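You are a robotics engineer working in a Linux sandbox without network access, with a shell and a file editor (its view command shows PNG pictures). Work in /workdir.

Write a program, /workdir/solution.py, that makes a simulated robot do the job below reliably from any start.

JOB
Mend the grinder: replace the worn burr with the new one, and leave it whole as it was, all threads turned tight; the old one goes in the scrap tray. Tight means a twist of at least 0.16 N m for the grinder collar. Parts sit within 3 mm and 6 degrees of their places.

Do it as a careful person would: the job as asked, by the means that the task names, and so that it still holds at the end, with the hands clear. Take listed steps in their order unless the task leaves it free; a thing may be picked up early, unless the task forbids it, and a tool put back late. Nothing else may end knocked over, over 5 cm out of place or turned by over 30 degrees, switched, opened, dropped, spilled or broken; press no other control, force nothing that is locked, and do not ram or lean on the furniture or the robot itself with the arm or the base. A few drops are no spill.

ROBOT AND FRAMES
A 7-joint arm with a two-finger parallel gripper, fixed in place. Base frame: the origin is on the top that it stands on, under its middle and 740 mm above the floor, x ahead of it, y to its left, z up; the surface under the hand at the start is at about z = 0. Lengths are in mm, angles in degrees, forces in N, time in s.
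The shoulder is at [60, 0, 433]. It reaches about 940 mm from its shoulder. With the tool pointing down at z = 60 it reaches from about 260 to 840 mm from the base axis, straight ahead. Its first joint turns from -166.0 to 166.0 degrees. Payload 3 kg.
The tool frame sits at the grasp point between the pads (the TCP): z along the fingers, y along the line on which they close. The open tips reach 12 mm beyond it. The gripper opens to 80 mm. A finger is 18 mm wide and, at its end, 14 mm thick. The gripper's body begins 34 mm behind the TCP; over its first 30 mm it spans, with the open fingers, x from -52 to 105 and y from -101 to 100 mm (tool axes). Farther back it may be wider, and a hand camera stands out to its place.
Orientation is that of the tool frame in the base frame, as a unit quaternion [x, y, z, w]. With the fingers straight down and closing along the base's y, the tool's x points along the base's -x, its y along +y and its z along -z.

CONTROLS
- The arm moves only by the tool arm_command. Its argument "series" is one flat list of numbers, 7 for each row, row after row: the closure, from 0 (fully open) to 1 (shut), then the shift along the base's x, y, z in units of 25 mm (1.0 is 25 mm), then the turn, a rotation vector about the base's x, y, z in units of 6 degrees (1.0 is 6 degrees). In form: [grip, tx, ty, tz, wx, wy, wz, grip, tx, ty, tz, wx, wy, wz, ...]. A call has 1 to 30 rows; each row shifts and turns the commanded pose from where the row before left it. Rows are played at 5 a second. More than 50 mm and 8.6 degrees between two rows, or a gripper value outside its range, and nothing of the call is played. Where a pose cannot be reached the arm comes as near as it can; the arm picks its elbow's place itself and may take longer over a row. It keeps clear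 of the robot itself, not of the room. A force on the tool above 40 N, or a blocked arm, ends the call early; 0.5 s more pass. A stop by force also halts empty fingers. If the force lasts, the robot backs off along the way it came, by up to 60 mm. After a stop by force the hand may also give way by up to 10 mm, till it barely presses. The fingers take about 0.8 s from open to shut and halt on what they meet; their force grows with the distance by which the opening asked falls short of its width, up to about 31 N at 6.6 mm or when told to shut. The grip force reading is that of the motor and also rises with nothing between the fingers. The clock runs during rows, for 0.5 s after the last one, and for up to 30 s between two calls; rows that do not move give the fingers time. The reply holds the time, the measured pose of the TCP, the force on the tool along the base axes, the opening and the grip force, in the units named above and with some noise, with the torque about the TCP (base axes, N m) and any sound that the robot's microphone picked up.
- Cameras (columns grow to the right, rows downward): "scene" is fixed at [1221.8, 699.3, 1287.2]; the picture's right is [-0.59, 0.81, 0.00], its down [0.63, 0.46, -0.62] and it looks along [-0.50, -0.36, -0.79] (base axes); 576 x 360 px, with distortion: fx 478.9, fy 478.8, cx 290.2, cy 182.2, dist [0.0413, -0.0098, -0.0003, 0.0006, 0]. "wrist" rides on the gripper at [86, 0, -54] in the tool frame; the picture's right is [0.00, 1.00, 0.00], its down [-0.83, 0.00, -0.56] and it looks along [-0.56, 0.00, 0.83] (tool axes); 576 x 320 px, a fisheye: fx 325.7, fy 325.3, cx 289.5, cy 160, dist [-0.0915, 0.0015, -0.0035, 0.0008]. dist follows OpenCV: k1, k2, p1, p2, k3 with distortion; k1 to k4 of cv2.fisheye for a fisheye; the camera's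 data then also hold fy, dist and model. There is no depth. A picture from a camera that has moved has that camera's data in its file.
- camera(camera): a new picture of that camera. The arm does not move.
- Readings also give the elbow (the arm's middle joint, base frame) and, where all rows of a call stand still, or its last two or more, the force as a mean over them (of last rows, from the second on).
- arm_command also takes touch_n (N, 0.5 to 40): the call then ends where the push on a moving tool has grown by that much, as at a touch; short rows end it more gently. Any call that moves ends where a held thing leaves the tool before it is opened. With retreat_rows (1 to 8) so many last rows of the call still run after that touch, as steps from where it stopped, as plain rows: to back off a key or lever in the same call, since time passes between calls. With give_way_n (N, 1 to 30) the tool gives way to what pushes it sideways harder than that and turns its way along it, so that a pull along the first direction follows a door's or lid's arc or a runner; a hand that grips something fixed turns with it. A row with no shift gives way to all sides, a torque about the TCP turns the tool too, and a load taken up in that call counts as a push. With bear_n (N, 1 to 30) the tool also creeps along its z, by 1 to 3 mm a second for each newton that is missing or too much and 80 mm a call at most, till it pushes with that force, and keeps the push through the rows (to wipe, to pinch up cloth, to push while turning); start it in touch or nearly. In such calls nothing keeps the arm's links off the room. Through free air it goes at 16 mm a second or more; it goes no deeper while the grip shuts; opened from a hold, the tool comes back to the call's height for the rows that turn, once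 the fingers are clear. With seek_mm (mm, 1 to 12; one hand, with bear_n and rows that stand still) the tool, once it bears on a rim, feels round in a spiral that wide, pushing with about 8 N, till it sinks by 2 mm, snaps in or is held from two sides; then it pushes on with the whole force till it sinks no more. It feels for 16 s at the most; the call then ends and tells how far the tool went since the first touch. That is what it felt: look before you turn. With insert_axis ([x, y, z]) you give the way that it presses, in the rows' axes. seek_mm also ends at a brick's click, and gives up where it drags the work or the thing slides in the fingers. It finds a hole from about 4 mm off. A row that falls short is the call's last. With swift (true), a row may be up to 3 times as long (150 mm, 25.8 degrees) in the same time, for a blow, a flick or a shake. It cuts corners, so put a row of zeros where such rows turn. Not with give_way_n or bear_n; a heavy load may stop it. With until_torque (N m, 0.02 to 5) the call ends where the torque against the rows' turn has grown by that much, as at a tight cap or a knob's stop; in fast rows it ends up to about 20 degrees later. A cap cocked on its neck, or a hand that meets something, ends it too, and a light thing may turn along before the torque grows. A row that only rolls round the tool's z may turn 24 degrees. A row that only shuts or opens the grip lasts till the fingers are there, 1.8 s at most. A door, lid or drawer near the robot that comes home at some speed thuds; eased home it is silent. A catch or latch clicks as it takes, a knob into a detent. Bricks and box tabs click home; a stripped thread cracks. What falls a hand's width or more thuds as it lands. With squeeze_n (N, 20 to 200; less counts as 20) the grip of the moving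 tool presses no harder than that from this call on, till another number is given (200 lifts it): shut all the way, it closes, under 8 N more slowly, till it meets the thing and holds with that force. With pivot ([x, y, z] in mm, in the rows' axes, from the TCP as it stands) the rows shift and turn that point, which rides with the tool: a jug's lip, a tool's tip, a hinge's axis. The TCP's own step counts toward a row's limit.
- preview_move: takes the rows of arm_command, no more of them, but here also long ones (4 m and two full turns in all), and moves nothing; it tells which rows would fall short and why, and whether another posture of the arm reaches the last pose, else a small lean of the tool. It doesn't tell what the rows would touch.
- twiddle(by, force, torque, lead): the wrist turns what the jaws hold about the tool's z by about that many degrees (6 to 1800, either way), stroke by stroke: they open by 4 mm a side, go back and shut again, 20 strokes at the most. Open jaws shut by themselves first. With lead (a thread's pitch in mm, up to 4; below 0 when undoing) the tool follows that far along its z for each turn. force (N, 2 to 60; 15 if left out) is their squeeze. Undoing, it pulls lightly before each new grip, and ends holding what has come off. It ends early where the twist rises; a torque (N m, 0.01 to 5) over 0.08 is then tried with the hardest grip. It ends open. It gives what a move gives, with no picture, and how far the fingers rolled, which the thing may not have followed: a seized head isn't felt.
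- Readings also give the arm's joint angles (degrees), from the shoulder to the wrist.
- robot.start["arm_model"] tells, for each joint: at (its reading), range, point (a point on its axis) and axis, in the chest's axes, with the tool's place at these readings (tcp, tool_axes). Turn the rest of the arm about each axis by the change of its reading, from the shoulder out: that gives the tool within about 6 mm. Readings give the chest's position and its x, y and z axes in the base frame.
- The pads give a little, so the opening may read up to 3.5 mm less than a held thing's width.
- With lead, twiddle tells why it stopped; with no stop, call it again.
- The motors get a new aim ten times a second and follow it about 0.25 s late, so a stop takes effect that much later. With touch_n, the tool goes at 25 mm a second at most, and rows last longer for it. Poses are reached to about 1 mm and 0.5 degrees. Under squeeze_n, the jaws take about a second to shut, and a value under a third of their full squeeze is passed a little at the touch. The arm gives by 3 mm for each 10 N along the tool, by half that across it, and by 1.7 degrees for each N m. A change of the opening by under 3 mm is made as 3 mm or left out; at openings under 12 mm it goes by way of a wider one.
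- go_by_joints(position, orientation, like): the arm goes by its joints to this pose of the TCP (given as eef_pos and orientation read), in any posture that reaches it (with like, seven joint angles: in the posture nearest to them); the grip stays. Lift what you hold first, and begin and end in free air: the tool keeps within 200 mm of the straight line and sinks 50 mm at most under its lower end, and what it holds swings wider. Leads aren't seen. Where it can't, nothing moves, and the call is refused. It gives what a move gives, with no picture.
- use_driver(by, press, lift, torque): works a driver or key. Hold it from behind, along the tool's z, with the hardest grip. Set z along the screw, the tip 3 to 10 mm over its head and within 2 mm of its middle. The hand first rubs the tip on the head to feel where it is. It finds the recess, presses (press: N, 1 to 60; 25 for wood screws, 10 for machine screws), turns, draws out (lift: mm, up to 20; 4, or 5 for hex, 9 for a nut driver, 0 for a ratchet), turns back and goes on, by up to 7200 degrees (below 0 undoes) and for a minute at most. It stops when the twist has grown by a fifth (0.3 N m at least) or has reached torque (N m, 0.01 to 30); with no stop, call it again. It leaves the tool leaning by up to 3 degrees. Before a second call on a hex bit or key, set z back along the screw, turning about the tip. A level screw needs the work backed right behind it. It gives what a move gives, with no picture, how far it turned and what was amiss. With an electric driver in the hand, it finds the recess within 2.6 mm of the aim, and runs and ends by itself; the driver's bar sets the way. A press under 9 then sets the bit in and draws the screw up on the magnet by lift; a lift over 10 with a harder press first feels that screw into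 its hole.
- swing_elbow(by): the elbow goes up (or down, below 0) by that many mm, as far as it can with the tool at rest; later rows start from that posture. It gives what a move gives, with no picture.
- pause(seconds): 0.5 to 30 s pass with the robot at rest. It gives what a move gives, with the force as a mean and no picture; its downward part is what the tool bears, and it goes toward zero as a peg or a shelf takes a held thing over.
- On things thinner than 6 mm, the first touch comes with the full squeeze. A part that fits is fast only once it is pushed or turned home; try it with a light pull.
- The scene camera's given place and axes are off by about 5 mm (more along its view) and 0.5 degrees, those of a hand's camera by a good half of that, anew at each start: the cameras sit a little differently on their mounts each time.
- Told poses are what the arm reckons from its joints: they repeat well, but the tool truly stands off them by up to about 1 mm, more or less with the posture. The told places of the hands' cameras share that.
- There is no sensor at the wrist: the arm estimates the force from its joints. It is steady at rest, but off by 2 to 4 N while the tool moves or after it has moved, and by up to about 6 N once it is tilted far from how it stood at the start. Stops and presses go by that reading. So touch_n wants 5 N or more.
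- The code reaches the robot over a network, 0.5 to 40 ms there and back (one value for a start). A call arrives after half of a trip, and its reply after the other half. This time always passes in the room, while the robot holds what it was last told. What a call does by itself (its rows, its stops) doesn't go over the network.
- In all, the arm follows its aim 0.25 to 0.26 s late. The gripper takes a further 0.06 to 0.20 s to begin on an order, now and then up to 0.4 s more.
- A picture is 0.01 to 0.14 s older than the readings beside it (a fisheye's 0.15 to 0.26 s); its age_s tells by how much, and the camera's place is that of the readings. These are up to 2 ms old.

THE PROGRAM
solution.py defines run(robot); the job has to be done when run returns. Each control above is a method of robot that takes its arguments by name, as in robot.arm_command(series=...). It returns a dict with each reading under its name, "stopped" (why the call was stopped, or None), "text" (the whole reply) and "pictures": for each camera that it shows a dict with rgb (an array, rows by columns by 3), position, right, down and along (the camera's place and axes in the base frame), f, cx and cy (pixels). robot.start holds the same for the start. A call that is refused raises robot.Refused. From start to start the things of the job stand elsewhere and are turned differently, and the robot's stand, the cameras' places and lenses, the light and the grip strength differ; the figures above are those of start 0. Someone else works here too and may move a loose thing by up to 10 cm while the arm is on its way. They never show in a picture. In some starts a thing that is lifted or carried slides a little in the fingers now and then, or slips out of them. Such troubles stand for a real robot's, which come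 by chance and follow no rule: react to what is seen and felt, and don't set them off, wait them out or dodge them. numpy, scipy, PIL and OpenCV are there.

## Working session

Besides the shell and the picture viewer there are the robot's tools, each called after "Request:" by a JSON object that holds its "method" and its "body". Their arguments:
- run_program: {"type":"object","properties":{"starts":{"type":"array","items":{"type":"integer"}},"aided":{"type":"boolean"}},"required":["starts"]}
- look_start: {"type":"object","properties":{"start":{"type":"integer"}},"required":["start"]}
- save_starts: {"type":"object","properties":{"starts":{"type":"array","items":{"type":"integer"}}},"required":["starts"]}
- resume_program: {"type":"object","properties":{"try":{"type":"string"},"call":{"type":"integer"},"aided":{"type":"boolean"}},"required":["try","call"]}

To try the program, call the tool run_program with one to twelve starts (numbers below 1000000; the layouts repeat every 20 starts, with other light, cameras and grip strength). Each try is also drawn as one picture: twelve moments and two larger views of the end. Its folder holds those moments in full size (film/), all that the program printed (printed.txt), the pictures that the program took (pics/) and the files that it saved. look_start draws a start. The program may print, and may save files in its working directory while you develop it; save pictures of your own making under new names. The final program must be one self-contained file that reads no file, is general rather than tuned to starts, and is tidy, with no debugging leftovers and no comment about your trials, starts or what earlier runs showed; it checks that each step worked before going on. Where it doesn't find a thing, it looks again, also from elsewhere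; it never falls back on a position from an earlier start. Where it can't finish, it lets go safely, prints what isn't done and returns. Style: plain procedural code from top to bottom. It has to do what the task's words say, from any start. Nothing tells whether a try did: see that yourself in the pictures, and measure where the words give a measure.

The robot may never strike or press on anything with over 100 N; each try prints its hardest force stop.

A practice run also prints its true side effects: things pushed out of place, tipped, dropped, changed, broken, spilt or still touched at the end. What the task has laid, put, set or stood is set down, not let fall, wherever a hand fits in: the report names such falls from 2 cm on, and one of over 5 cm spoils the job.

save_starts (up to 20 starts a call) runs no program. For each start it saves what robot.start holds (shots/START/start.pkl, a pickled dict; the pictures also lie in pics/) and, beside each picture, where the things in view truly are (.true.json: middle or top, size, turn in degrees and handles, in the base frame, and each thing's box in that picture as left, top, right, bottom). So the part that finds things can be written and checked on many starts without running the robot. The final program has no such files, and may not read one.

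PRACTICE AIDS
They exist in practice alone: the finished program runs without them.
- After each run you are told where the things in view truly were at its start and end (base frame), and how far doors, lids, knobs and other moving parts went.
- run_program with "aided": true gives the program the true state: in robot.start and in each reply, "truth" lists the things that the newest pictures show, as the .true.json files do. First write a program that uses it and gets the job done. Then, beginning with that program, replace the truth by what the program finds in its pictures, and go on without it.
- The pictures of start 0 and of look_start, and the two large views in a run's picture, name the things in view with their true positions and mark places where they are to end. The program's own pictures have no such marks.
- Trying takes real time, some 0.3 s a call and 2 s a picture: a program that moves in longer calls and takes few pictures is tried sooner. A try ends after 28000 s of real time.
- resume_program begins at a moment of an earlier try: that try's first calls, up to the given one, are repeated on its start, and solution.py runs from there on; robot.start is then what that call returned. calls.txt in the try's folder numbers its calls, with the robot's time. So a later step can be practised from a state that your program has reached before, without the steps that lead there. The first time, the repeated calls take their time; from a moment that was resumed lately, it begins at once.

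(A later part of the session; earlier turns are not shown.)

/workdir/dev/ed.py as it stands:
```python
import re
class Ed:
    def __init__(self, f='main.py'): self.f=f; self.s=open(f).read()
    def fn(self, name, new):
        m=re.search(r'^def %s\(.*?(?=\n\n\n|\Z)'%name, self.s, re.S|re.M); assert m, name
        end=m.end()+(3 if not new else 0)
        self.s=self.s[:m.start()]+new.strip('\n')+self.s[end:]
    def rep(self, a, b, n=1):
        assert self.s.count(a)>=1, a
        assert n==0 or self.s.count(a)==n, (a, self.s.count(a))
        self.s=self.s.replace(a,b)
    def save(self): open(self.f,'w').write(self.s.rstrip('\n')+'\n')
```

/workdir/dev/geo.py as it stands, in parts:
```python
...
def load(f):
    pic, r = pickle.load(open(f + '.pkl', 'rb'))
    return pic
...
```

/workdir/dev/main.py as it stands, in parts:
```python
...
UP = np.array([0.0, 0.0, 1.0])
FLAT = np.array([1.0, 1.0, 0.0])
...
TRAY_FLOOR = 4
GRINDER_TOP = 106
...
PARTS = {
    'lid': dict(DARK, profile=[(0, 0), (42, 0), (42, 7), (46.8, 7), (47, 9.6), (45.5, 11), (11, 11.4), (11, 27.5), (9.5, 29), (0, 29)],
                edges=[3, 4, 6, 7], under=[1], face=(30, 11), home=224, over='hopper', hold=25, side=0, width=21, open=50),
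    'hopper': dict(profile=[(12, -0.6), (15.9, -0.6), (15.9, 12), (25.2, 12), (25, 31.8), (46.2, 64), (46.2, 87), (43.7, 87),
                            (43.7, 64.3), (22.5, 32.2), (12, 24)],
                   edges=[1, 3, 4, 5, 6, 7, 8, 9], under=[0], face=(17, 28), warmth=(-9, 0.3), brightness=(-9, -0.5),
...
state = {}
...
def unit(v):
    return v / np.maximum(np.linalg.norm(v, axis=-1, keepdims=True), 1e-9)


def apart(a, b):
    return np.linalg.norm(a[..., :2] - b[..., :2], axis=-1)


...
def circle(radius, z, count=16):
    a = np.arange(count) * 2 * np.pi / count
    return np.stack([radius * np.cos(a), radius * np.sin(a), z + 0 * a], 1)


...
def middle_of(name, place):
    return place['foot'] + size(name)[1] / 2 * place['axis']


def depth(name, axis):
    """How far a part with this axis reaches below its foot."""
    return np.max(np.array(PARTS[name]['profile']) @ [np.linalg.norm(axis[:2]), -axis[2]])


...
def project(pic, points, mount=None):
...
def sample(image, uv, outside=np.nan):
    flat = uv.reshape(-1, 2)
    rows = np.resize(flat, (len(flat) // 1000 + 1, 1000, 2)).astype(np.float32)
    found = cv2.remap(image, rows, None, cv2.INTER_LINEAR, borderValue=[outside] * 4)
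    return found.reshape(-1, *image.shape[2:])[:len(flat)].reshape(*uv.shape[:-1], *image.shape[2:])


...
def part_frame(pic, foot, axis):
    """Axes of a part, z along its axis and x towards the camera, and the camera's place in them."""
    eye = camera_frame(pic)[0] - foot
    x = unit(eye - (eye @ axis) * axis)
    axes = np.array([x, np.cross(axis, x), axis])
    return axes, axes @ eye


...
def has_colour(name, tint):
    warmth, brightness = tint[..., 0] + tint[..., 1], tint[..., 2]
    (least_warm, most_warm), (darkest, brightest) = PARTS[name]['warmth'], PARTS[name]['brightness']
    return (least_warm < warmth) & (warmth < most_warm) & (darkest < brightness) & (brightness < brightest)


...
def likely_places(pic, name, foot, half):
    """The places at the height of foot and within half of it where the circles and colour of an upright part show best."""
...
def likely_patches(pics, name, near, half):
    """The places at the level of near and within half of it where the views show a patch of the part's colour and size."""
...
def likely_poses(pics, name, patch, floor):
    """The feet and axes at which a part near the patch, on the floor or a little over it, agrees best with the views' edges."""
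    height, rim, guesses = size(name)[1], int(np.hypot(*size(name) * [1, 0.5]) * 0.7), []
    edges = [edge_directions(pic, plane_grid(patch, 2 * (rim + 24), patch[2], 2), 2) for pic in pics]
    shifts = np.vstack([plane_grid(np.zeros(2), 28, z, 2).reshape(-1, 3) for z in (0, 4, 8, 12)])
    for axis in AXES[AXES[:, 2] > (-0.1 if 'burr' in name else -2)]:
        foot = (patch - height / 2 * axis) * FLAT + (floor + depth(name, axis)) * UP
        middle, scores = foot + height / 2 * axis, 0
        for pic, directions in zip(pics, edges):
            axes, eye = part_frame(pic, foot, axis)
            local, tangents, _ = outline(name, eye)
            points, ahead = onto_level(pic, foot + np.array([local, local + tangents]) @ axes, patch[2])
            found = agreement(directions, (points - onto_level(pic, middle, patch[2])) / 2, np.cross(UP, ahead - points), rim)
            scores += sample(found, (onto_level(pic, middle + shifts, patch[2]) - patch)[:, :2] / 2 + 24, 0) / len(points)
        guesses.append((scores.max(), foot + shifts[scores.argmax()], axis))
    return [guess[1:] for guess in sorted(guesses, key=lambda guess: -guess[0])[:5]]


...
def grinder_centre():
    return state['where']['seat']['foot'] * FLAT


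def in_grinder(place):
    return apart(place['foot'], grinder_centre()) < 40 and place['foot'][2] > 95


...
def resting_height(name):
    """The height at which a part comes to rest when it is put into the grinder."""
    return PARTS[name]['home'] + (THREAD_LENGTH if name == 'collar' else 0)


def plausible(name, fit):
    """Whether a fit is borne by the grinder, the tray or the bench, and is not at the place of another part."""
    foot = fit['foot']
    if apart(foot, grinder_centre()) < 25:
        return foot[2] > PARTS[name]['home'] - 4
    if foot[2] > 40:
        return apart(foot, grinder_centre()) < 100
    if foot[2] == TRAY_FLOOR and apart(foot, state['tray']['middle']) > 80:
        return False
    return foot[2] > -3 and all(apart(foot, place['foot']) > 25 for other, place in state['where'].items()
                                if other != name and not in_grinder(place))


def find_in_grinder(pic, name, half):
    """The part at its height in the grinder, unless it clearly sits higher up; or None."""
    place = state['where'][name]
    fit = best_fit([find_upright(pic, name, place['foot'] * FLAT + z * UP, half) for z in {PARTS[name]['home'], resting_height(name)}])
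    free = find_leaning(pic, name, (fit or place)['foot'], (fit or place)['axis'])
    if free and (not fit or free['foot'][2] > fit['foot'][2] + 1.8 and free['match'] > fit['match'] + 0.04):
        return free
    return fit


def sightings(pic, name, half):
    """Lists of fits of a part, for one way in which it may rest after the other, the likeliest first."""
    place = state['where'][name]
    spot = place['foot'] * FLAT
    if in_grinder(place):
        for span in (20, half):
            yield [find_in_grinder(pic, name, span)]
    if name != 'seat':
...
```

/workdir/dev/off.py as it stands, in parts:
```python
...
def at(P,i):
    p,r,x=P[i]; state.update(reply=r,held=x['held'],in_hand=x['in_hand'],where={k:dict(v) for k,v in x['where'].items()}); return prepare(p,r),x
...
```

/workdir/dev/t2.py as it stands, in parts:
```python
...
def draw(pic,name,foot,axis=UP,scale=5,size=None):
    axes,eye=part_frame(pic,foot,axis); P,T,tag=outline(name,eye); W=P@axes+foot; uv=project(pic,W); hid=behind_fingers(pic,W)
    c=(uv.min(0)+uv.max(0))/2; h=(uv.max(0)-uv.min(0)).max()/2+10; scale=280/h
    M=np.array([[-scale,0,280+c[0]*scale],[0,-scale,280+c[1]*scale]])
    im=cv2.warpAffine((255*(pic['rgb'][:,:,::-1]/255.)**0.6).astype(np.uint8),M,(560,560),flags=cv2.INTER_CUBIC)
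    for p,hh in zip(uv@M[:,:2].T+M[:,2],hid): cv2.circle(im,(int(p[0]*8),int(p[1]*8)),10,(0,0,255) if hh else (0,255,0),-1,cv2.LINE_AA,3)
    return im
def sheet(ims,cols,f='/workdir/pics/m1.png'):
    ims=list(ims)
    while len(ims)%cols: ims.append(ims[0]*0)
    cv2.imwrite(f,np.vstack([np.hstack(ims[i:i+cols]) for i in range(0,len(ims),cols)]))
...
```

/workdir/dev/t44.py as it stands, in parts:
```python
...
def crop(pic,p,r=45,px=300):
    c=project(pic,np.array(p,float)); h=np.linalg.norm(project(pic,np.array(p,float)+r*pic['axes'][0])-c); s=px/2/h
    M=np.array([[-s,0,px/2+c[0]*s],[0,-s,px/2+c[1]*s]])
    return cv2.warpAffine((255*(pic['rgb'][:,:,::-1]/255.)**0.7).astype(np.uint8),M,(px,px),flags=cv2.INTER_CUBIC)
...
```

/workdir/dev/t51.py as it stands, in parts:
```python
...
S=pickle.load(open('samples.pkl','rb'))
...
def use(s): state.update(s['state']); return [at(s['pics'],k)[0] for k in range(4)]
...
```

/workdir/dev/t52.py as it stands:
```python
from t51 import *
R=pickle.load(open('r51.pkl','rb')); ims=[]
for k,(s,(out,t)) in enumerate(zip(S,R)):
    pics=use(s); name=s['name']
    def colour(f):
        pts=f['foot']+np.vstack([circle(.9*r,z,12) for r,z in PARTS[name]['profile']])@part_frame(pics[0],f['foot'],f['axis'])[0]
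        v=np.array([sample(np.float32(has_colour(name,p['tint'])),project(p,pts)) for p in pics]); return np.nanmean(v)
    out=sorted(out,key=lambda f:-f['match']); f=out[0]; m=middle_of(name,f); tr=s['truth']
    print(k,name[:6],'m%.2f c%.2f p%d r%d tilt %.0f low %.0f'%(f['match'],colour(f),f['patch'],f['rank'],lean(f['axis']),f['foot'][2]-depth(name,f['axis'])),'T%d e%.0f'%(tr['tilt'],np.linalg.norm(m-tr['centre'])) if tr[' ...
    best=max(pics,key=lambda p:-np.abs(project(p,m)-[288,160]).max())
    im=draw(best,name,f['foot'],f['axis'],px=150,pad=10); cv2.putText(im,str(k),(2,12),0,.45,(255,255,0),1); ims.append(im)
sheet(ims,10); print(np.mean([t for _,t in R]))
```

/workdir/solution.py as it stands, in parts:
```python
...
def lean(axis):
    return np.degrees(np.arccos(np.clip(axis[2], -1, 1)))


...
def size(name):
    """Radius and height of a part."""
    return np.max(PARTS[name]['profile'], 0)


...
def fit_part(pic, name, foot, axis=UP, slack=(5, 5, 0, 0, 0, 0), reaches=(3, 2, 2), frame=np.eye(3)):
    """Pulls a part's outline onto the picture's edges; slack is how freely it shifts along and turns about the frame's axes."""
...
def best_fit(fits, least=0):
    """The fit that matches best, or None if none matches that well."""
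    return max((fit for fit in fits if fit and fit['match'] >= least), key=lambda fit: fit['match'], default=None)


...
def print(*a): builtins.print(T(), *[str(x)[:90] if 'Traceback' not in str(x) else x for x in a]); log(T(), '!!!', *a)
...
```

```bash
cd /workdir/dev; cp main_v32.py ../solution.py; export OMP_NUM_THREADS=1; cat t44.py | head -30; cat > t53.py <<'EOF'
from t51 import *
R=pickle.load(open('r51.pkl','rb'))
def flip(name,f): return f['foot']+size(name)[1]*f['axis'],-f['axis']
for k,(s,(out,t)) in enumerate(zip(S,R)):
    name=s['name']
    if name not in('collar','ring'): continue
    pics=use(s); f=best_fit(out); g=fit_part(pics,name,*flip(name,f),(4,4,4,8,8,8),(8,5,3,2,2))
    print(k,name,'T',s['truth']['tilt'],'m %.2f tilt %.0f low %.1f | flipped m %.2f tilt %.0f low %.1f'%(f['match'],lean(f['axis']),f['foot'][2]-depth(name,f['axis']),g['match'],lean(g['axis']),g['foot'][2]-depth(name,g['axis'])))
EOF
python3 t53.py
```

```text
from off import *
def crop(pic,p,r=45,px=300):
    c=project(pic,np.array(p,float)); h=np.linalg.norm(project(pic,np.array(p,float)+r*pic['axes'][0])-c); s=px/2/h
    M=np.array([[-s,0,px/2+c[0]*s],[0,-s,px/2+c[1]*s]])
    return cv2.warpAffine((255*(pic['rgb'][:,:,::-1]/255.)**0.7).astype(np.uint8),M,(px,px),flags=cv2.INTER_CUBIC)
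if __name__=='__main__':
    ims=[]
    P=load('032_start90')
    for i in (18,19,20,21): ims.append(crop(at(P,i)[0],[618,140,28],60))
    P=load('032_start110')
    for i in (42,43,44,45): ims.append(crop(at(P,i)[0],[599,326,39],70))
    P=load('032_start97')
    pic,x=at(P,23); ims.append(draw(pic,'worn burr',np.array([219.5,445.8,108.9]),unit(np.array([np.radians(5.4),np.radians(-15.2),.96])),px=300))
    ims.append(draw(pic,'worn burr',x['where']['worn burr']['foot'],px=300))
    print(find_upright(pic,'worn burr',x['where']['worn burr']['foot'],20), fit_part(pic,'worn burr',x['where']['worn burr']['foot']))
    for i in (24,25): ims.append(crop(at(P,i)[0],[15,264,25],50))
    sheet(ims,4)
0 collar T 180 m 0.78 tilt 1 low 0.4 | flipped m 0.77 tilt 180 low -0.1
1 ring T 0 m 0.78 tilt 2 low -0.7 | flipped m 0.54 tilt 177 low 3.0
6 collar T 180 m 0.72 tilt 179 low 0.1 | flipped m 0.68 tilt 4 low -0.3
7 ring T -1 m 0.75 tilt 2 low 0.3 | flipped m 0.54 tilt 177 low 4.0
11 collar T -1 m 0.80 tilt 179 low 0.3 | flipped m 0.75 tilt 0 low 1.1
12 ring T -1 m 0.78 tilt 2 low -0.4 | flipped m 0.52 tilt 177 low 3.8
16 collar T -1 m 0.78 tilt 1 low 1.1 | flipped m 0.78 tilt 180 low 0.7
20 collar T -1 m 0.77 tilt 180 low -0.4 | flipped m 0.71 tilt 0 low 0.2
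21 ring T -1 m 0.80 tilt 2 low -0.4 | flipped m 0.55 tilt 178 low 3.7
26 collar T 180 m 0.77 tilt 180 low 0.2 | flipped m 0.73 tilt 0 low 1.0
27 ring T 0 m 0.77 tilt 1 low -0.4 | flipped m 0.54 tilt 178 low 3.9
31 collar T 90 m 0.77 tilt 91 low 0.7 | flipped m 0.75 tilt 91 low 0.4
32 ring T -1 m 0.75 tilt 3 low -3.9 | flipped m 0.74 tilt 178 low 0.2
36 collar T -1 m 0.78 tilt 179 low 0.0 | flipped m 0.62 tilt 1 low -2.6
37 ring T -1 m 0.83 tilt 1 low -4.8 | flipped m 0.80 tilt 179 low -0.8
42 collar T 180 m 0.50 tilt 107 low 1.9 | flipped m 0.48 tilt 71 low 1.5
43 ring T -1 m 0.75 tilt 1 low -4.9 | flipped m 0.74 tilt 179 low -0.3
47 collar T 180 m 0.78 tilt 180 low 0.5 | flipped m 0.75 tilt 1 low 0.6
48 ring T 0 m 0.81 tilt 0 low 0.9 | flipped m 0.57 tilt 179 low 5.7
52 collar T -2 m 0.74 tilt 91 low 0.1 | flipped m 0.73 tilt 91 low 0.2
53 collar T -2 m 0.78 tilt 85 low 8.1 | flipped m 0.69 tilt 97 low 7.3
```

```bash
cd /workdir/dev; export OMP_NUM_THREADS=1; cat > t54.py <<'EOF'
from t51 import *
R=pickle.load(open('r51.pkl','rb')); ims=[]
for k in (0,16,31,52,53):
    s=S[k]; state.update(s['state']); f=best_fit(R[k][0]); m=middle_of('collar',f); print(k,len(s['pics']),f)
    for i in range(5):
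        ims.append(crop(at(s['pics'],min(i,len(s['pics'])-1))[0],m,48,px=240))
sheet(ims,5)
EOF
python3 t54.py
```

```text
0 5 {'foot': array([590.1, 289.6,   0.6]), 'axis': array([0., 0., 1.]), 'match': np.float64(0.7831317476959968), 'rank': 1, 'patch': 2, 'at': array([593.5, 308.3,  28.5]), 'all': [{'foot': array([590.4, 289.7,  47. ]), 'axis': array([-0.,  0., -1.]), 'match': np.float64(0.7736426333972726)}, {...}, {'foot': array([590.4, 289.7,  47. ]), 'axis': array([-0.,  0., -1.]), 'match': np.float64(0.7742403881190102)}, {'foot': array([590.4, 289.7,  47.1]), 'axis': array([-0.,  0., -1.]), 'match': np.float64(0.7704106406842519)}, {'foot': array([590.2, 289.6,   0.6]), 'axis': array([0., 0., 1.]), 'match': np.float64(0.7829711678069836)}]}
16 5 {'foot': array([566.2, 372.6,   1.3]), 'axis': array([0., 0., 1.]), 'match': np.float64(0.7808405949850491), 'rank': 1, 'patch': 2, 'at': array([572.1, 392.6,  28.5]), 'all': [{'foot': array([566.3, 372.6,  47.8]), 'axis': array([ 0.,  0., -1.]), 'match': np.float64(0.7784573194479497)}, {...}, {'foot': array([566.3, 372.6,  47.9]), 'axis': array([ 0.,  0., -1.]), 'match': np.float64(0.777217600815215)}, {'foot': array([566.3, 372.7,  47.9]), 'axis': array([ 0.,  0., -1.]), 'match': np.float64(0.7783113039994394)}, {'foot': array([566.3, 372.6,  47.9]), 'axis': array([ 0.,  0., -1.]), 'match': np.float64(0.7757138469394467)}]}
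31 5 {'foot': array([ 98.2, 404.3,  30.2]), 'axis': array([-0.6,  0.8, -0. ]), 'match': np.float64(0.7745612865602806), 'rank': 0, 'patch': 0, 'at': array([ 83.4, 421.3,  28.5]), 'all': [{...}, {'foot': array([ 69.9, 439. ,  28.2]), 'axis': array([ 0.6, -0.8,  0.1]), 'match': np.float64(0.5951780194724442)}, {'foot': array([ 68.1, 440.1,  30.2]), 'axis': array([ 0.6, -0.8, -0. ]), 'match': np.float64(0.7515454147466601)}, {'foot': array([104.6, 441.3,  30.3]), 'axis': array([-0.7, -0.7,  0.2]), 'match': np.float64(0.45282868897726875)}, {'foot': array([ 70.6, 407.5,  42.8]), 'axis': array([ 0.7,  0.7, -0.3]), 'match': np.float64(0.46328770338592457)}]}
52 4 {'foot': array([579.3, 132.6,  30. ]), 'axis': array([ 1. ,  0.3, -0. ]), 'match': np.float64(0.7372168992497745), 'rank': 0, 'patch': 0, 'at': array([604. , 142. ,  28.5]), 'all': [{...}, {'foot': array([624.8, 144.5,  29.9]), 'axis': array([-1. , -0.3, -0. ]), 'match': np.float64(0.726471279855965)}, {'foot': array([624.9, 144.5,  29.9]), 'axis': array([-1. , -0.3, -0. ]), 'match': np.float64(0.7294955332944775)}, {'foot': array([579.3, 132.6,  29.9]), 'axis': array([ 1. ,  0.3, -0. ]), 'match': np.float64(0.7365073169839244)}, {'foot': array([597.3, 137.1,   0.2]), 'axis': array([0., 0., 1.]), 'match': np.float64(0.39966745648592406)}]}
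53 4 {'foot': array([606. , 348.4,  36.9]), 'axis': array([-0.2, -1. ,  0.1]), 'match': np.float64(0.7814253760898636), 'rank': 3, 'patch': 0, 'at': array([602. , 329. ,  28.5]), 'all': [{'foot': array([594.6, 302.9,  41.8]), 'axis': array([ 0.2,  1. , -0.1]), 'match': np.float64(0.6944767196754523)}, {'foot': array([606. , 348.4,  36.8]), 'axis': array([-0.2, -1. ,  0.1]), 'match': np.float64(0.7789527306059705)}, {'foot': array([575.1, 333.2,  40.7]), 'axis': array([ 0.9, -0.3, -0.1]), 'match': np.float64(0.3180790953339791)}, {...}, {'foot': array([594.6, 302.8,  41.9]), 'axis': array([ 0.2,  1. , -0.1]), 'match': np.float64(0.6942678479752474)}]}
```

View /workdir/pics/m1.png

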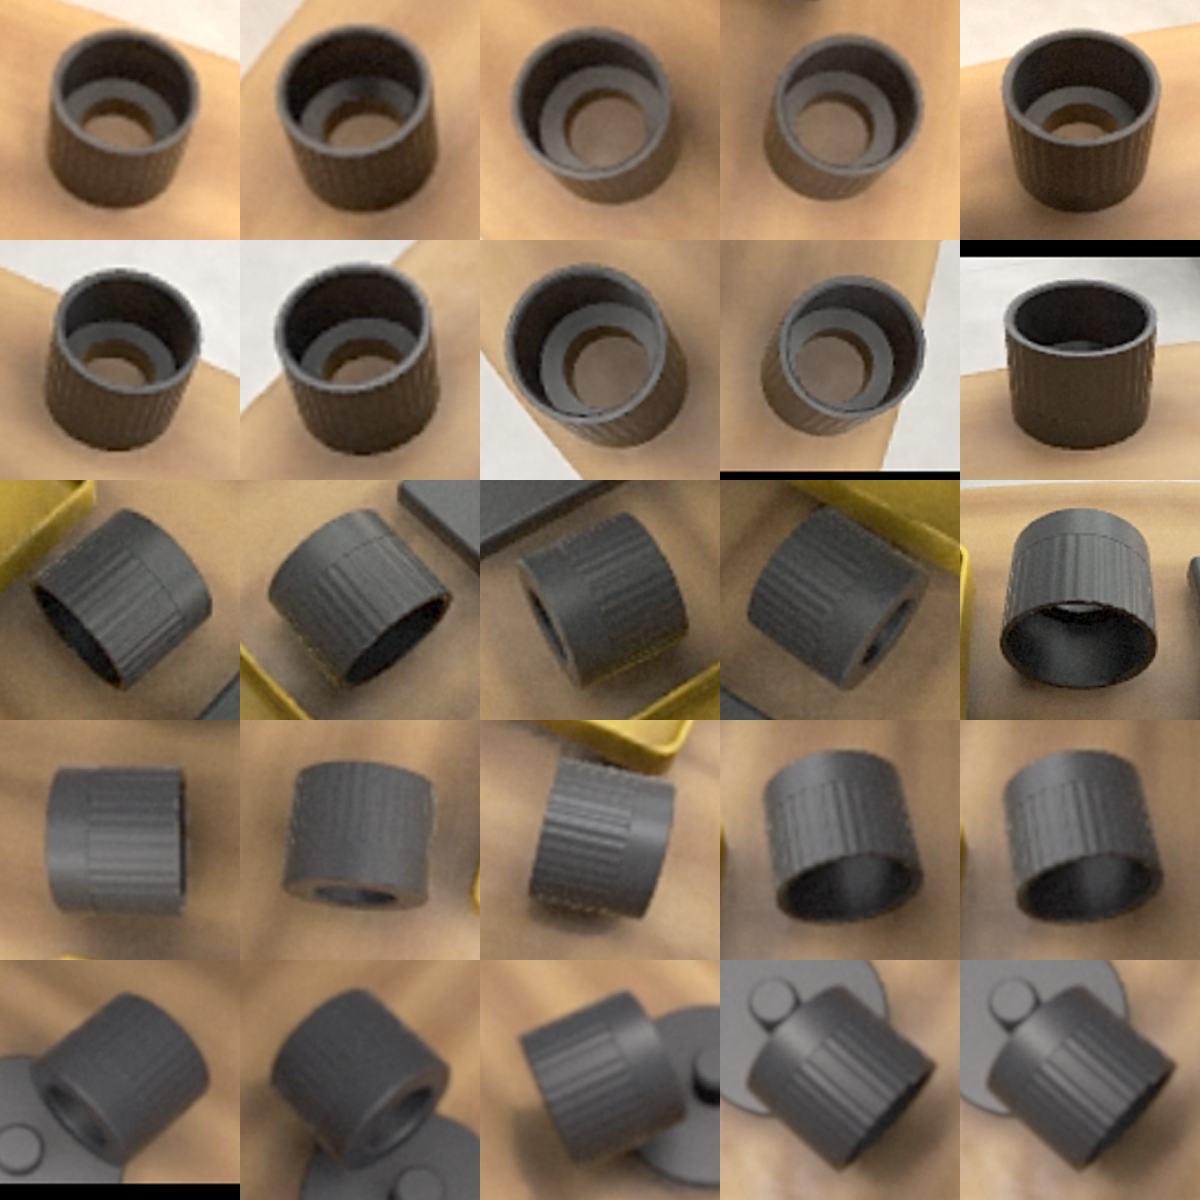

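```bash
cd /workdir/dev; export OMP_NUM_THREADS=1; cat > t55.py <<'EOF'
from t51 import *
R=pickle.load(open('r51.pkl','rb'))
def hollow(pics,centre,normal):
    out=[]
    for pic in pics:
        axes,eye=part_frame(pic,centre,normal)
        if unit(eye)[2]>0.1:
            rim,inner=(sample(pic['tint'],project(pic,centre+circle(r,0,32)@axes))[:,2] for r in (27,20))
            out.append((round(unit(eye)[2],2),round(float(np.nanmedian(rim-inner)),2)))
    return ' '.join('%.2f:%.2f'%o for o in out)
for k,(s,(out,t)) in enumerate(zip(S,R)):
    name=s['name']
    if name!='collar' or k==42: continue
    pics=use(s); f=best_fit(out)
    print(k,'tilt %.0f'%lean(f['axis']),'| top',hollow(pics,f['foot']+47*f['axis'],f['axis']),'| bottom',hollow(pics,f['foot'],-f['axis']))
P=load('032_start90')
for i,(p,r,x) in enumerate(P):
    pl=x['where'].get('collar')
    if pl and not x['held'] and i in (14,15,16,17): pic=at(P,i)[0]; print(i,pl['foot'],hollow([pic],pl['foot']+47*UP,UP))
EOF
python3 t55.py
```

```text
0 tilt 1 | top 0.81:3.05 0.81:3.52 0.93:1.54 0.92:1.79 | bottom 
6 tilt 179 | top  | bottom 0.91:1.90 0.94:nan 0.74:1.87 0.72:1.71
11 tilt 179 | top  | bottom 0.82:1.67 0.76:1.75 0.87:1.96 0.97:1.75
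16 tilt 1 | top 0.79:3.41 0.78:3.71 0.92:1.81 0.93:1.66 | bottom 
20 tilt 180 | top  | bottom 0.86:1.50 0.90:1.56 0.95:1.17 0.89:2.30
26 tilt 180 | top  | bottom 0.92:1.35 0.84:1.99 0.85:2.23 0.96:1.11
31 tilt 91 | top 0.12:0.31 0.18:0.43 | bottom 0.20:1.27 0.25:1.28
36 tilt 179 | top  | bottom 0.94:1.18 0.77:1.90 0.76:2.30 0.97:2.56
47 tilt 180 | top  | bottom 0.75:3.71 0.73:3.20 0.87:2.31 0.93:2.90
52 tilt 91 | top 0.43:0.92 | bottom 0.22:0.31
53 tilt 85 | top 0.27:0.32 0.32:0.28 | bottom 0.12:0.73
14 [430.2  89.8 109. ] 0.90:0.23
16 [430.6  90.7 109. ] 0.13:nan
17 [430.6  90.7 109. ] 0.81:0.09/workdir/dev/t55.py:9: RuntimeWarning: All-NaN slice encountered
  out.append((round(unit(eye)[2],2),round(float(np.nanmedian(rim-inner)),2)))
```

```bash
cd /workdir/dev; export OMP_NUM_THREADS=1; python3 t52.py 2>/dev/null | cut -c1-90
```

```text
0 collar m0.78 c0.68 p2 r1 tilt 1 low 0 T180 e1 | next 0.58/0.7
1 ring m0.78 c0.73 p0 r0 tilt 2 low -1 T0 e1 | next 0.78/0.7
2 worn b m0.88 c0.97 p0 r2 tilt 2 low 1 T180 e2 | next 0.48/0.8
3 hopper m0.77 c0.92 p0 r0 tilt 68 low -1 T68 e1 | next 0.45/0.9
4 lid m0.84 c0.86 p0 r4 tilt 1 low -1 T0 e1 | next 0.44/0.3
5 new bu m0.73 c0.73 p3 r4 tilt 1 low 1 T0 e1 | next 0.71/0.3
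6 collar m0.72 c0.74 p3 r0 tilt 179 low 0 T180 e1 | next 0.39/0.8
7 ring m0.75 c0.68 p1 r0 tilt 2 low 0  | next 0.45/0.4
8 worn b m0.86 c0.99 p0 r3 tilt 3 low 1  | next 0.81/0.2
9 lid m0.85 c1.00 p0 r4 tilt 1 low -1  | next 0.40/0.8
10 new bu m0.79 c0.74 p2 r0 tilt 1 low 1 T0 e1 | next 0.79/0.7
11 collar m0.80 c0.56 p0 r0 tilt 179 low 0  | next 0.58/0.7
12 ring m0.78 c0.72 p0 r0 tilt 2 low -0  | next 0.69/0.5
13 worn b m0.80 c0.27 p4 r1 tilt 2 low -0  | next 0.79/1.0
14 lid m0.74 c0.96 p0 r0 tilt 41 low 0 T41 e1 | next 0.47/0.5
15 new bu m0.75 c0.72 p3 r2 tilt 2 low -0  | next 0.63/0.8
16 collar m0.78 c0.70 p2 r1 tilt 1 low 1  | next 0.43/0.7
17 worn b m0.76 c0.22 p3 r4 tilt 1 low 0  | next 0.75/1.0
18 lid m0.88 c1.00 p0 r4 tilt 1 low -1  | next 0.52/0.8
19 new bu m0.76 c0.76 p0 r4 tilt 1 low -0  | next 0.63/0.6
20 collar m0.77 c0.62 p1 r1 tilt 180 low -0  | next 0.55/0.5
21 ring m0.80 c0.72 p0 r1 tilt 2 low -0  | next 0.80/0.7
22 worn b m0.88 c0.95 p0 r2 tilt 2 low 1  | next 0.88/0.9
23 hopper m0.78 c0.95 p0 r0 tilt 68 low -1  | next 0.52/0.7
24 lid m0.87 c1.00 p0 r0 tilt 0 low 4  | next 0.42/0.5
25 new bu m0.73 c0.73 p4 r2 tilt 1 low 0 T180 e2 | next 0.73/0.7
26 collar m0.77 c0.56 p1 r0 tilt 180 low 0 T180 e1 | next 0.53/0.8
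27 ring m0.77 c0.71 p0 r2 tilt 1 low -0 T0 e1 | next 0.60/0.5
28 worn b m0.87 c0.99 p0 r4 tilt 2 low 1 T180 e2 | next 0.66/0.2
29 hopper m0.78 c0.98 p1 r0 tilt 68 low -1 T68 e1 | next 0.45/0.4
30 lid m0.89 c0.99 p0 r0 tilt 0 low -0 T0 e2 | next 0.50/0.4
31 collar m0.77 c0.73 p0 r0 tilt 91 low 1 T90 e1 | next 0.60/0.6
32 ring m0.75 c0.53 p0 r1 tilt 3 low -4  | next 0.59/0.5
33 worn b m0.88 c0.99 p0 r0 tilt 37 low 1  | next 0.82/0.3
34 lid m0.92 c1.00 p0 r1 tilt 0 low 0  | next 0.55/0.4
35 new bu m0.67 c0.50 p2 r2 tilt 63 low 9  | next 0.64/0.6
36 collar m0.78 c0.58 p1 r1 tilt 179 low 0  | next 0.53/0.5
37 ring m0.83 c0.73 p1 r1 tilt 1 low -5  | next 0.66/0.5
38 worn b m0.90 c0.99 p0 r2 tilt 2 low 1  | next 0.46/0.3
39 hopper m0.76 c0.86 p0 r0 tilt 68 low -0  | next 0.40/0.6
40 lid m0.75 c1.00 p0 r1 tilt 1 low -0  | next 0.53/0.9
41 new bu m0.50 c0.76 p1 r3 tilt 51 low 3 T90 e159 | next 0.46/0.1
42 collar m0.50 c0.46 p2 r1 tilt 107 low 2 T180 e264 | next 0.45/0.7
43 ring m0.75 c0.78 p0 r0 tilt 1 low -5  | next 0.59/0.5
44 worn b m0.79 c0.99 p0 r3 tilt 2 low 1  | next 0.46/0.6
45 hopper m0.66 c0.94 p0 r0 tilt 0 low 0  | next 0.40/0.6
46 lid m0.84 c1.00 p0 r1 tilt 0 low 0  | next 0.48/0.1
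47 collar m0.78 c0.46 p0 r4 tilt 180 low 1 T180 e1 | next 0.54/0.7
48 ring m0.81 c0.71 p1 r1 tilt 0 low 1 T0 e1 | next 0.81/0.7
49 worn b m0.85 c0.98 p0 r0 tilt 2 low 1 T0 e1 | next 0.69/0.2
50 hopper m0.74 c0.96 p0 r0 tilt 68 low -1 T68 e1 | next 0.51/0.5
51 lid m0.75 c1.00 p0 r0 tilt 21 low -2 T19 e2 | next 0.46/0.8
52 collar m0.74 c0.76 p0 r0 tilt 91 low 0 T-2 e4 | next 0.45/0.6
53 collar m0.78 c0.81 p0 r3 tilt 85 low 8 T-2 e1 | next 0.55/0.1
54 worn b m0.67 c0.97 p0 r0 tilt 91 low 4 T-2 e1 | next 0.53/0.5
12.115210923281582
```

```bash
cd /workdir/dev; export OMP_NUM_THREADS=1; cat > t56.py <<'EOF'
from t51 import *
R=pickle.load(open('r51.pkl','rb')); ims=[]
for k in (35,41,42,33):
    s=S[k]; pics=use(s); name=s['name']; m=np.array(s['truth']['centre'],float)
    if s['truth']['tilt']==-1: m=middle_of(name,best_fit(R[k][0]))
    pa=likely_patches(pics,name,s['spot']+min(size(name)[1]/2+5,40)*UP,260)
    print(k,s['truth'],s['spot'],m,apart(pa,m)[:16])
    for i in range(5):
        ims.append(crop(at(s['pics'],min(i,len(s['pics'])-1))[0],m,70,px=240))
sheet(ims,5)
EOF
python3 t56.py
```

```text
35 {'tilt': -1, 'centre': [0, 0, 0]} [331.5 608.1   0. ] [126.7 453.1  33.3] [153.3  58.8  29.   73.8 292.3 121.5 470.5 117.6  55.2]
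41 {'name': 'new burr', 'centre': [649.0, 127.0, 21.0], 'size': [42.0, 42.0, 24.0], 'yaw': -34.0, 'tilt': 90, 'foot_top_z': [-8.0, 50.0]} [650.2 130.2   0. ] [649. 127.  21.] [  1.4 183.8 213.2 233.3 245.3 244.7 275.7 276.2 303.1 322.2 352.6 254.8 339.2 235.1 268.7 294.6]
42 {'name': 'grinder collar', 'centre': [544.0, 243.0, 24.0], 'size': [58.0, 58.0, 47.0], 'yaw': -53.0, 'tilt': 180, 'foot_top_z': [0.0, 47.0]} [500.2 220.2   0. ] [544. 243.  24.] [ 85.5 212.1 265.2 194.8 157.9 197.5 130.8 118.7 331.7 248.8 320.  298.7 221.7 376. ]
33 {'tilt': -1, 'centre': [0, 0, 0]} [239.4 575.3   0. ] [217.  560.2  22.6] [ 10.1 168.1  99.4  64.7 235.7 160.1 143.3 292.1 124.2 138.1 179.  268.3 145.8  96.2 186.5 217. ]
```

View /workdir/pics/m1.png

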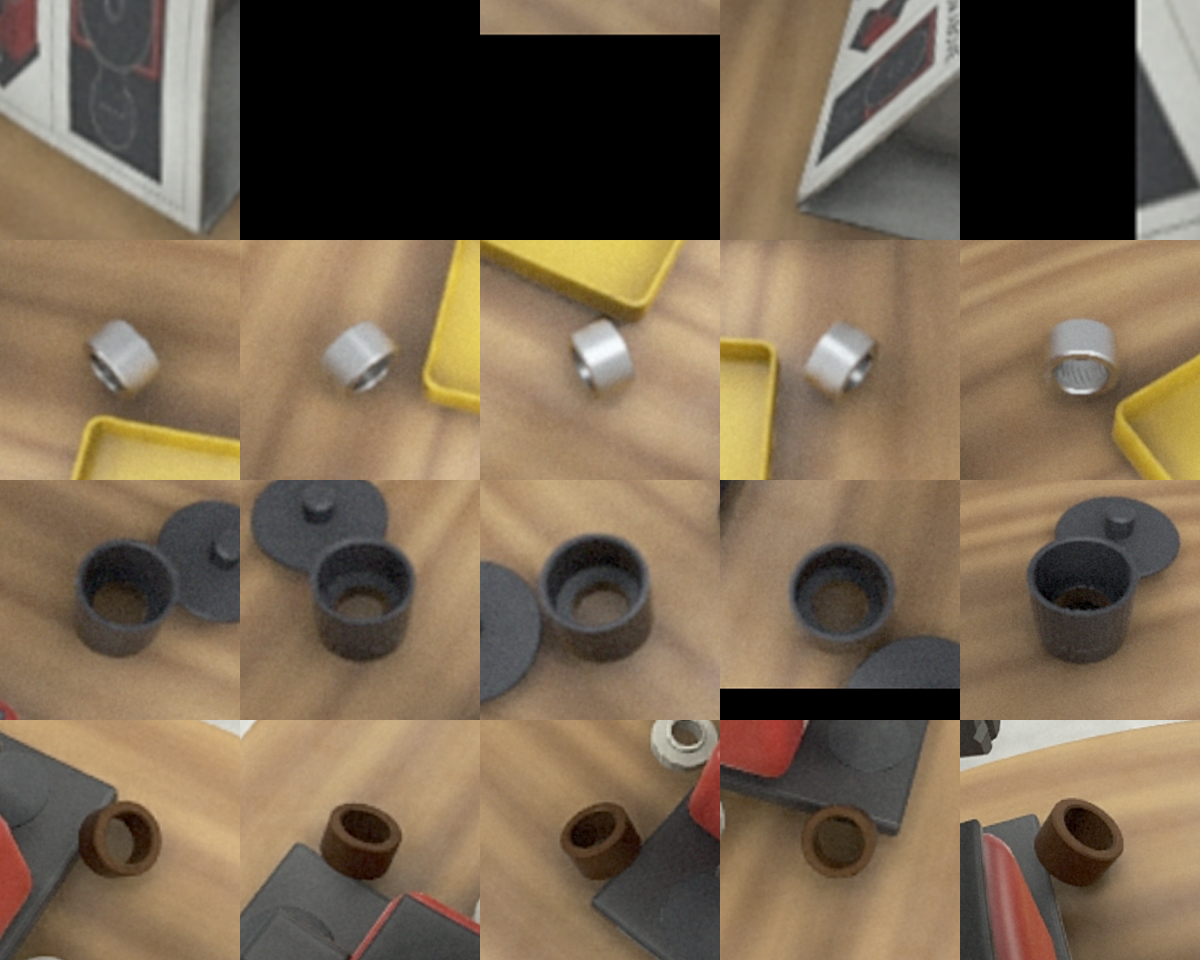

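```bash
cd /workdir/dev; export OMP_NUM_THREADS=1; cat > t57.py <<'EOF'
from t51 import *
R=pickle.load(open('r51.pkl','rb')); ims=[]
s=S[41]; pics=use(s); name=s['name']
for f in R[41][0][0]['all']: print(f)
f=best_fit(R[41][0][0]['all'])
ims+=[draw(p,name,f['foot'],f['axis'],px=280) for p in pics]
best=best_fit([fit_part(pics,name,np.array([649,127,21.])-12*a,a,(4,4,4,8,8,8),(8,5,3,2,2)) for a in circle(1,0,24)]); print(best)
ims+=[draw(p,name,best['foot'],best['axis'],px=280) for p in pics]
sheet(ims,4)
EOF
python3 t57.py
```

```text
{'foot': array([647.2, 133. ,  11.7]), 'axis': array([ 0.1, -0.3,  1. ]), 'match': np.float64(0.37810987592882694)}
{'foot': array([643.5, 129.3,   8.8]), 'axis': array([0.4, 0. , 0.9]), 'match': np.float64(0.35617377527277594)}
{'foot': array([647.8, 128.9,   9.8]), 'axis': array([ 0.1, -0. ,  1. ]), 'match': np.float64(0.39297043484651495), 'rank': 2, 'patch': 0, 'at': array([650.2, 126.2,  17. ]), 'all': [{'foot': array([647.2, 133. ,  11.7]), 'axis': array([ 0.1, -0.3,  1. ]), 'match': np.float64(0.37810987592882694)}, {'foot': array([643.5, 129.3,   8.8]), 'axis': array([0.4, 0. , 0.9]), 'match': np.float64(0.35617377527277594)}, {...}, {'foot': array([647.4, 129. ,   8.4]), 'axis': array([ 0.3, -0.1,  1. ]), 'match': np.float64(0.37701773611571804)}, {'foot': array([647.3, 126.7,   4. ]), 'axis': array([0.2, 0.2, 1. ]), 'match': np.float64(0.38336264192284975)}]}
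{'foot': array([647.4, 129. ,   8.4]), 'axis': array([ 0.3, -0.1,  1. ]), 'match': np.float64(0.37701773611571804)}
{'foot': array([647.3, 126.7,   4. ]), 'axis': array([0.2, 0.2, 1. ]), 'match': np.float64(0.38336264192284975)}
{'foot': array([643. , 118.1,  19.4]), 'axis': array([0.6, 0.8, 0. ]), 'match': np.float64(0.641147384384763)}
```

View /workdir/pics/m1.png

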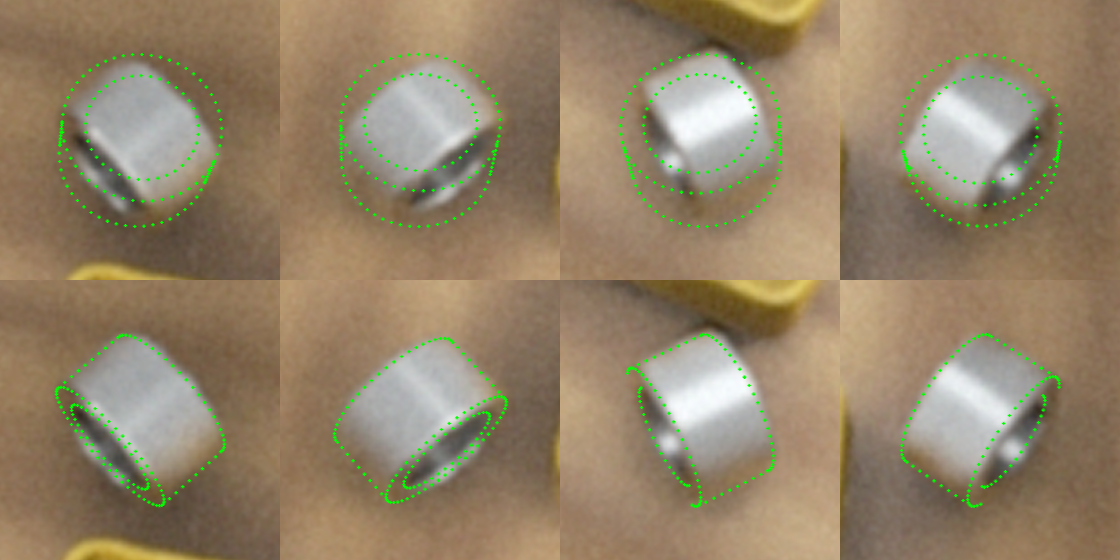

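```bash
cd /workdir/dev; export OMP_NUM_THREADS=1; cat > e60.py <<'EOF'
from ed import *
e=Ed()
e.rep('''    height, rim, guesses = size(name)[1], int(np.hypot(*size(name) * [1, 0.5]) * 0.7), []
''','''    height, rim, guesses = size(name)[1], int(np.hypot(*size(name) * [1, 0.5]) * 0.7), {}
''')
e.rep('''        guesses.append((scores.max(), foot + shifts[scores.argmax()], axis))
    return [guess[1:] for guess in sorted(guesses, key=lambda guess: -guess[0])[:5]]
''','''        guesses.setdefault(round(lean(axis) / 30), []).append((scores.max(), foot + shifts[scores.argmax()], axis))
    return [max(band, key=lambda guess: guess[0])[1:] for band in guesses.values()]


def colour_share(pics, name, fit):
    """The share of a fit's surface that has the part's colour in the views."""
    local = np.vstack([circle(0.9 * r, z, 12) for r, z in PARTS[name]['profile']])
    points = fit['foot'] + local @ part_frame(pics[0], fit['foot'], fit['axis'])[0]
    coloured = np.array([sample(np.float32(has_colour(name, pic['tint'])), project(pic, points)) for pic in pics])
    return np.nansum(coloured) / (np.isfinite(coloured).sum() + 1)


def hollowness(pics, centre, normal):
    """How much darker an end of the collar is inside its rim. That tells the open end from the flat top."""
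    contrasts = [0.6]
    for pic in pics:
        axes, eye = part_frame(pic, centre, normal)
        if unit(eye)[2] > 0.1:
            rim, inside = (sample(pic['tint'], project(pic, centre + circle(r, 0, 32) @ axes), 0)[:, 2] for r in (27, 20))
            contrasts.append(np.median(rim - inside))
    return np.mean(contrasts)


def fit_freely(pics, name, foot, axis):
    """Fits a part to several views in any attitude. A burr is the same either way up."""
    def fit_from(foot, axis):
        return fit_part(pics, name, foot, axis, (4, 4, 4, 8, 8, 8), (8, 5, 3, 2, 2))

    fit = fit_from(foot, axis)
    foot, top, axis = fit['foot'], fit['foot'] + size(name)[1] * fit['axis'], fit['axis']
    if 'burr' in name and axis[2] < 0 or name == 'collar' and hollowness(pics, top, axis) > hollowness(pics, foot, -axis):
        return fit_from(top, -axis)
    return fit
''')
e.fn('plausible','''
def plausible(name, fit):
    """Whether a fit is borne by the grinder, the tray or the bench, and is not at the place of another part."""
    middle, lowest = middle_of(name, fit), fit['foot'][2] - depth(name, fit['axis'])
    if apart(fit['foot'], grinder_centre()) < 25:
        return fit['foot'][2] > PARTS[name]['home'] - 4
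    if lowest > 40 or name == 'seat':
        return apart(middle, grinder_centre()) < 100 and lowest > GRINDER_TOP - 10
    if fit['foot'][2] == TRAY_FLOOR and apart(middle, state['tray']['middle']) > 80:
        return False
    return lowest > -3 and all(apart(middle, middle_of(other, place)) > 25 for other, place in state['where'].items()
                               if other != name and not in_grinder(place))


def find_anyhow(pics, name, near, half):
    """A part within half of near, however it lies on the bench or the grinder; or None."""
    place, centre, lift = state['where'][name], grinder_centre(), min(size(name)[1] / 2 + 5, 40)
    guesses = [(place['foot'], place['axis'])]
    guesses += [(foot, UP) for pic in pics for foot in likely_places(pic, name, near * FLAT, half)[:2]]
    for spot, span, floor, count in ((near, half, 0, 6), (centre, 70, GRINDER_TOP, 2), (centre, 20, PARTS[name]['home'], 1)):
        for patch in likely_patches(pics, name, spot * FLAT + (floor + lift) * UP, span)[:count]:
            guesses += likely_poses(pics, name, patch, floor)
    fits = [fit_freely(pics, name, *guess) for guess in guesses]
    fit = best_fit([fit for fit in fits if plausible(name, fit) and colour_share(pics, name, fit) > 0.38], 0.6)
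    if fit and lean(fit['axis']) < 8:
        levels = np.array([0, TRAY_FLOOR, GRINDER_TOP, PARTS[name]['home'], resting_height(name)])
        level = levels[np.argmin(np.abs(levels - fit['foot'][2]))]
        return best_fit([fit_part(pics, name, fit['foot'] * FLAT + level * UP)], fit['match'] - 0.05) or fit
    return fit
''')
e.save()
EOF
python3 e60.py; cat > t58.py <<'EOF'
from t51 import *
def work(k):
    s=S[k]; pics=use(s); name=s['name']; t=time.time()
    state['where'][name].update(foot=s['spot'],axis=UP)
    for n,p in state['where'].items():
        if n!=name and not in_grinder(p) and apart(p['foot'],s['spot'])<1e-6: p['foot']=p['foot']+1000
    f=find_anyhow(pics,name,s['spot'],260); return f,time.time()-t
if __name__=='__main__':
    cv2.setNumThreads(1)
    from multiprocessing import Pool
    with Pool(2) as p: R=p.map(work,range(len(S)),1)
    pickle.dump(R,open('r58.pkl','wb')); O=pickle.load(open('r51.pkl','rb'))
    for k,(s,(f,t)) in enumerate(zip(S,R)):
        name=s['name']; tr=s['truth']; old=best_fit(O[k][0])
        if not f: print(k,name,'NONE',tr['tilt']); continue
        m=middle_of(name,f); print(k,name[:6],'m%.2f tilt %.0f z %.1f'%(f['match'],lean(f['axis']),f['foot'][2]),'T%d e%.0f'%(tr['tilt'],np.linalg.norm(m-tr['centre'])) if tr['tilt']!=-1 else 'old %.0f'%np.linalg.norm(m-middle_of(name,old)),'%.0fs'%t)
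EOF
timeout 1500 python3 t58.py > t58.out 2>&1; cat t58.out
```

```text
0 collar m0.77 tilt 180 z 47.0 T180 e1 27s
1 ring m0.78 tilt 0 z 0.0 T0 e1 14s
2 worn b m0.88 tilt 3 z 1.2 T180 e2 9s
3 hopper m0.77 tilt 68 z 17.8 T68 e1 46s
4 lid m0.82 tilt 0 z 0.0 T0 e1 26s
5 new bu m0.72 tilt 0 z 0.0 T0 e1 8s
6 collar m0.72 tilt 179 z 47.5 T180 e1 27s
7 ring m0.74 tilt 0 z 0.0 old 1 13s
8 worn b m0.86 tilt 3 z 1.3 old 0 9s
9 lid m0.84 tilt 0 z 0.0 old 0 24s
10 new bu m0.79 tilt 0 z 0.0 T0 e1 9s
11 collar m0.80 tilt 179 z 47.6 old 0 27s
12 ring m0.77 tilt 0 z 0.0 old 0 16s
13 worn b m0.79 tilt 45 z 18.2 old 216 9s
14 lid m0.74 tilt 41 z 27.4 T41 e1 27s
15 new bu m0.74 tilt 0 z 0.0 old 0 9s
16 collar m0.78 tilt 180 z 47.8 old 0 26s
17 worn b m0.79 tilt 92 z 21.8 old 78 9s
18 lid m0.87 tilt 0 z 0.0 old 0 24s
19 new bu m0.75 tilt 0 z 0.0 old 1 9s
20 collar m0.77 tilt 180 z 46.7 old 0 27s
21 ring m0.80 tilt 0 z 0.0 old 0 16s
22 worn b m0.85 tilt 0 z 0.0 old 1 9s
23 hopper m0.78 tilt 68 z 18.1 old 0 37s
24 lid m0.87 tilt 0 z 4.0 old 0 27s
25 new bu m0.72 tilt 0 z 0.0 T180 e2 9s
26 collar m0.78 tilt 180 z 47.4 T180 e1 26s
27 ring m0.77 tilt 0 z 0.0 T0 e1 18s
28 worn b m0.82 tilt 0 z 0.0 T180 e2 9s
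29 hopper m0.78 tilt 68 z 18.6 T68 e1 45s
30 lid m0.88 tilt 0 z 0.0 T0 e2 23s
31 collar m0.77 tilt 91 z 30.2 T90 e1 26s
32 ring m0.74 tilt 179 z 16.9 old 4 12s
33 worn b m0.88 tilt 37 z 12.9 old 0 9s
34 lid m0.91 tilt 0 z 0.0 old 1 27s
35 new bu m0.84 tilt 0 z 0.0 old 123 9s
36 collar m0.78 tilt 180 z 47.2 old 0 27s
37 ring m0.80 tilt 179 z 15.9 old 5 18s
38 worn b m0.87 tilt 0 z 0.0 old 1 9s
39 hopper m0.76 tilt 68 z 18.4 old 0 42s
40 lid m0.77 tilt 0 z 0.0 old 1 31s
41 new burr NONE 90
42 collar m0.68 tilt 180 z 46.7 T180 e1 26s
43 ring m0.74 tilt 179 z 16.3 old 5 18s
44 worn b m0.77 tilt 0 z 0.0 old 1 9s
45 hopper m0.62 tilt 0 z 0.0 old 1 47s
46 lid m0.84 tilt 0 z 0.0 old 0 23s
47 collar m0.78 tilt 180 z 47.6 T180 e1 26s
48 ring m0.79 tilt 0 z 0.0 T0 e0 14s
49 worn b m0.81 tilt 0 z 0.0 T0 e0 9s
50 hopper m0.74 tilt 68 z 18.3 T68 e1 47s
51 lid m0.75 tilt 21 z 13.4 T19 e2 24s
52 collar m0.73 tilt 91 z 29.8 T-2 e4 26s
53 collar m0.78 tilt 85 z 36.8 T-2 e1 23s
54 worn b m0.62 tilt 93 z 26.8 T-2 e2 9s
```

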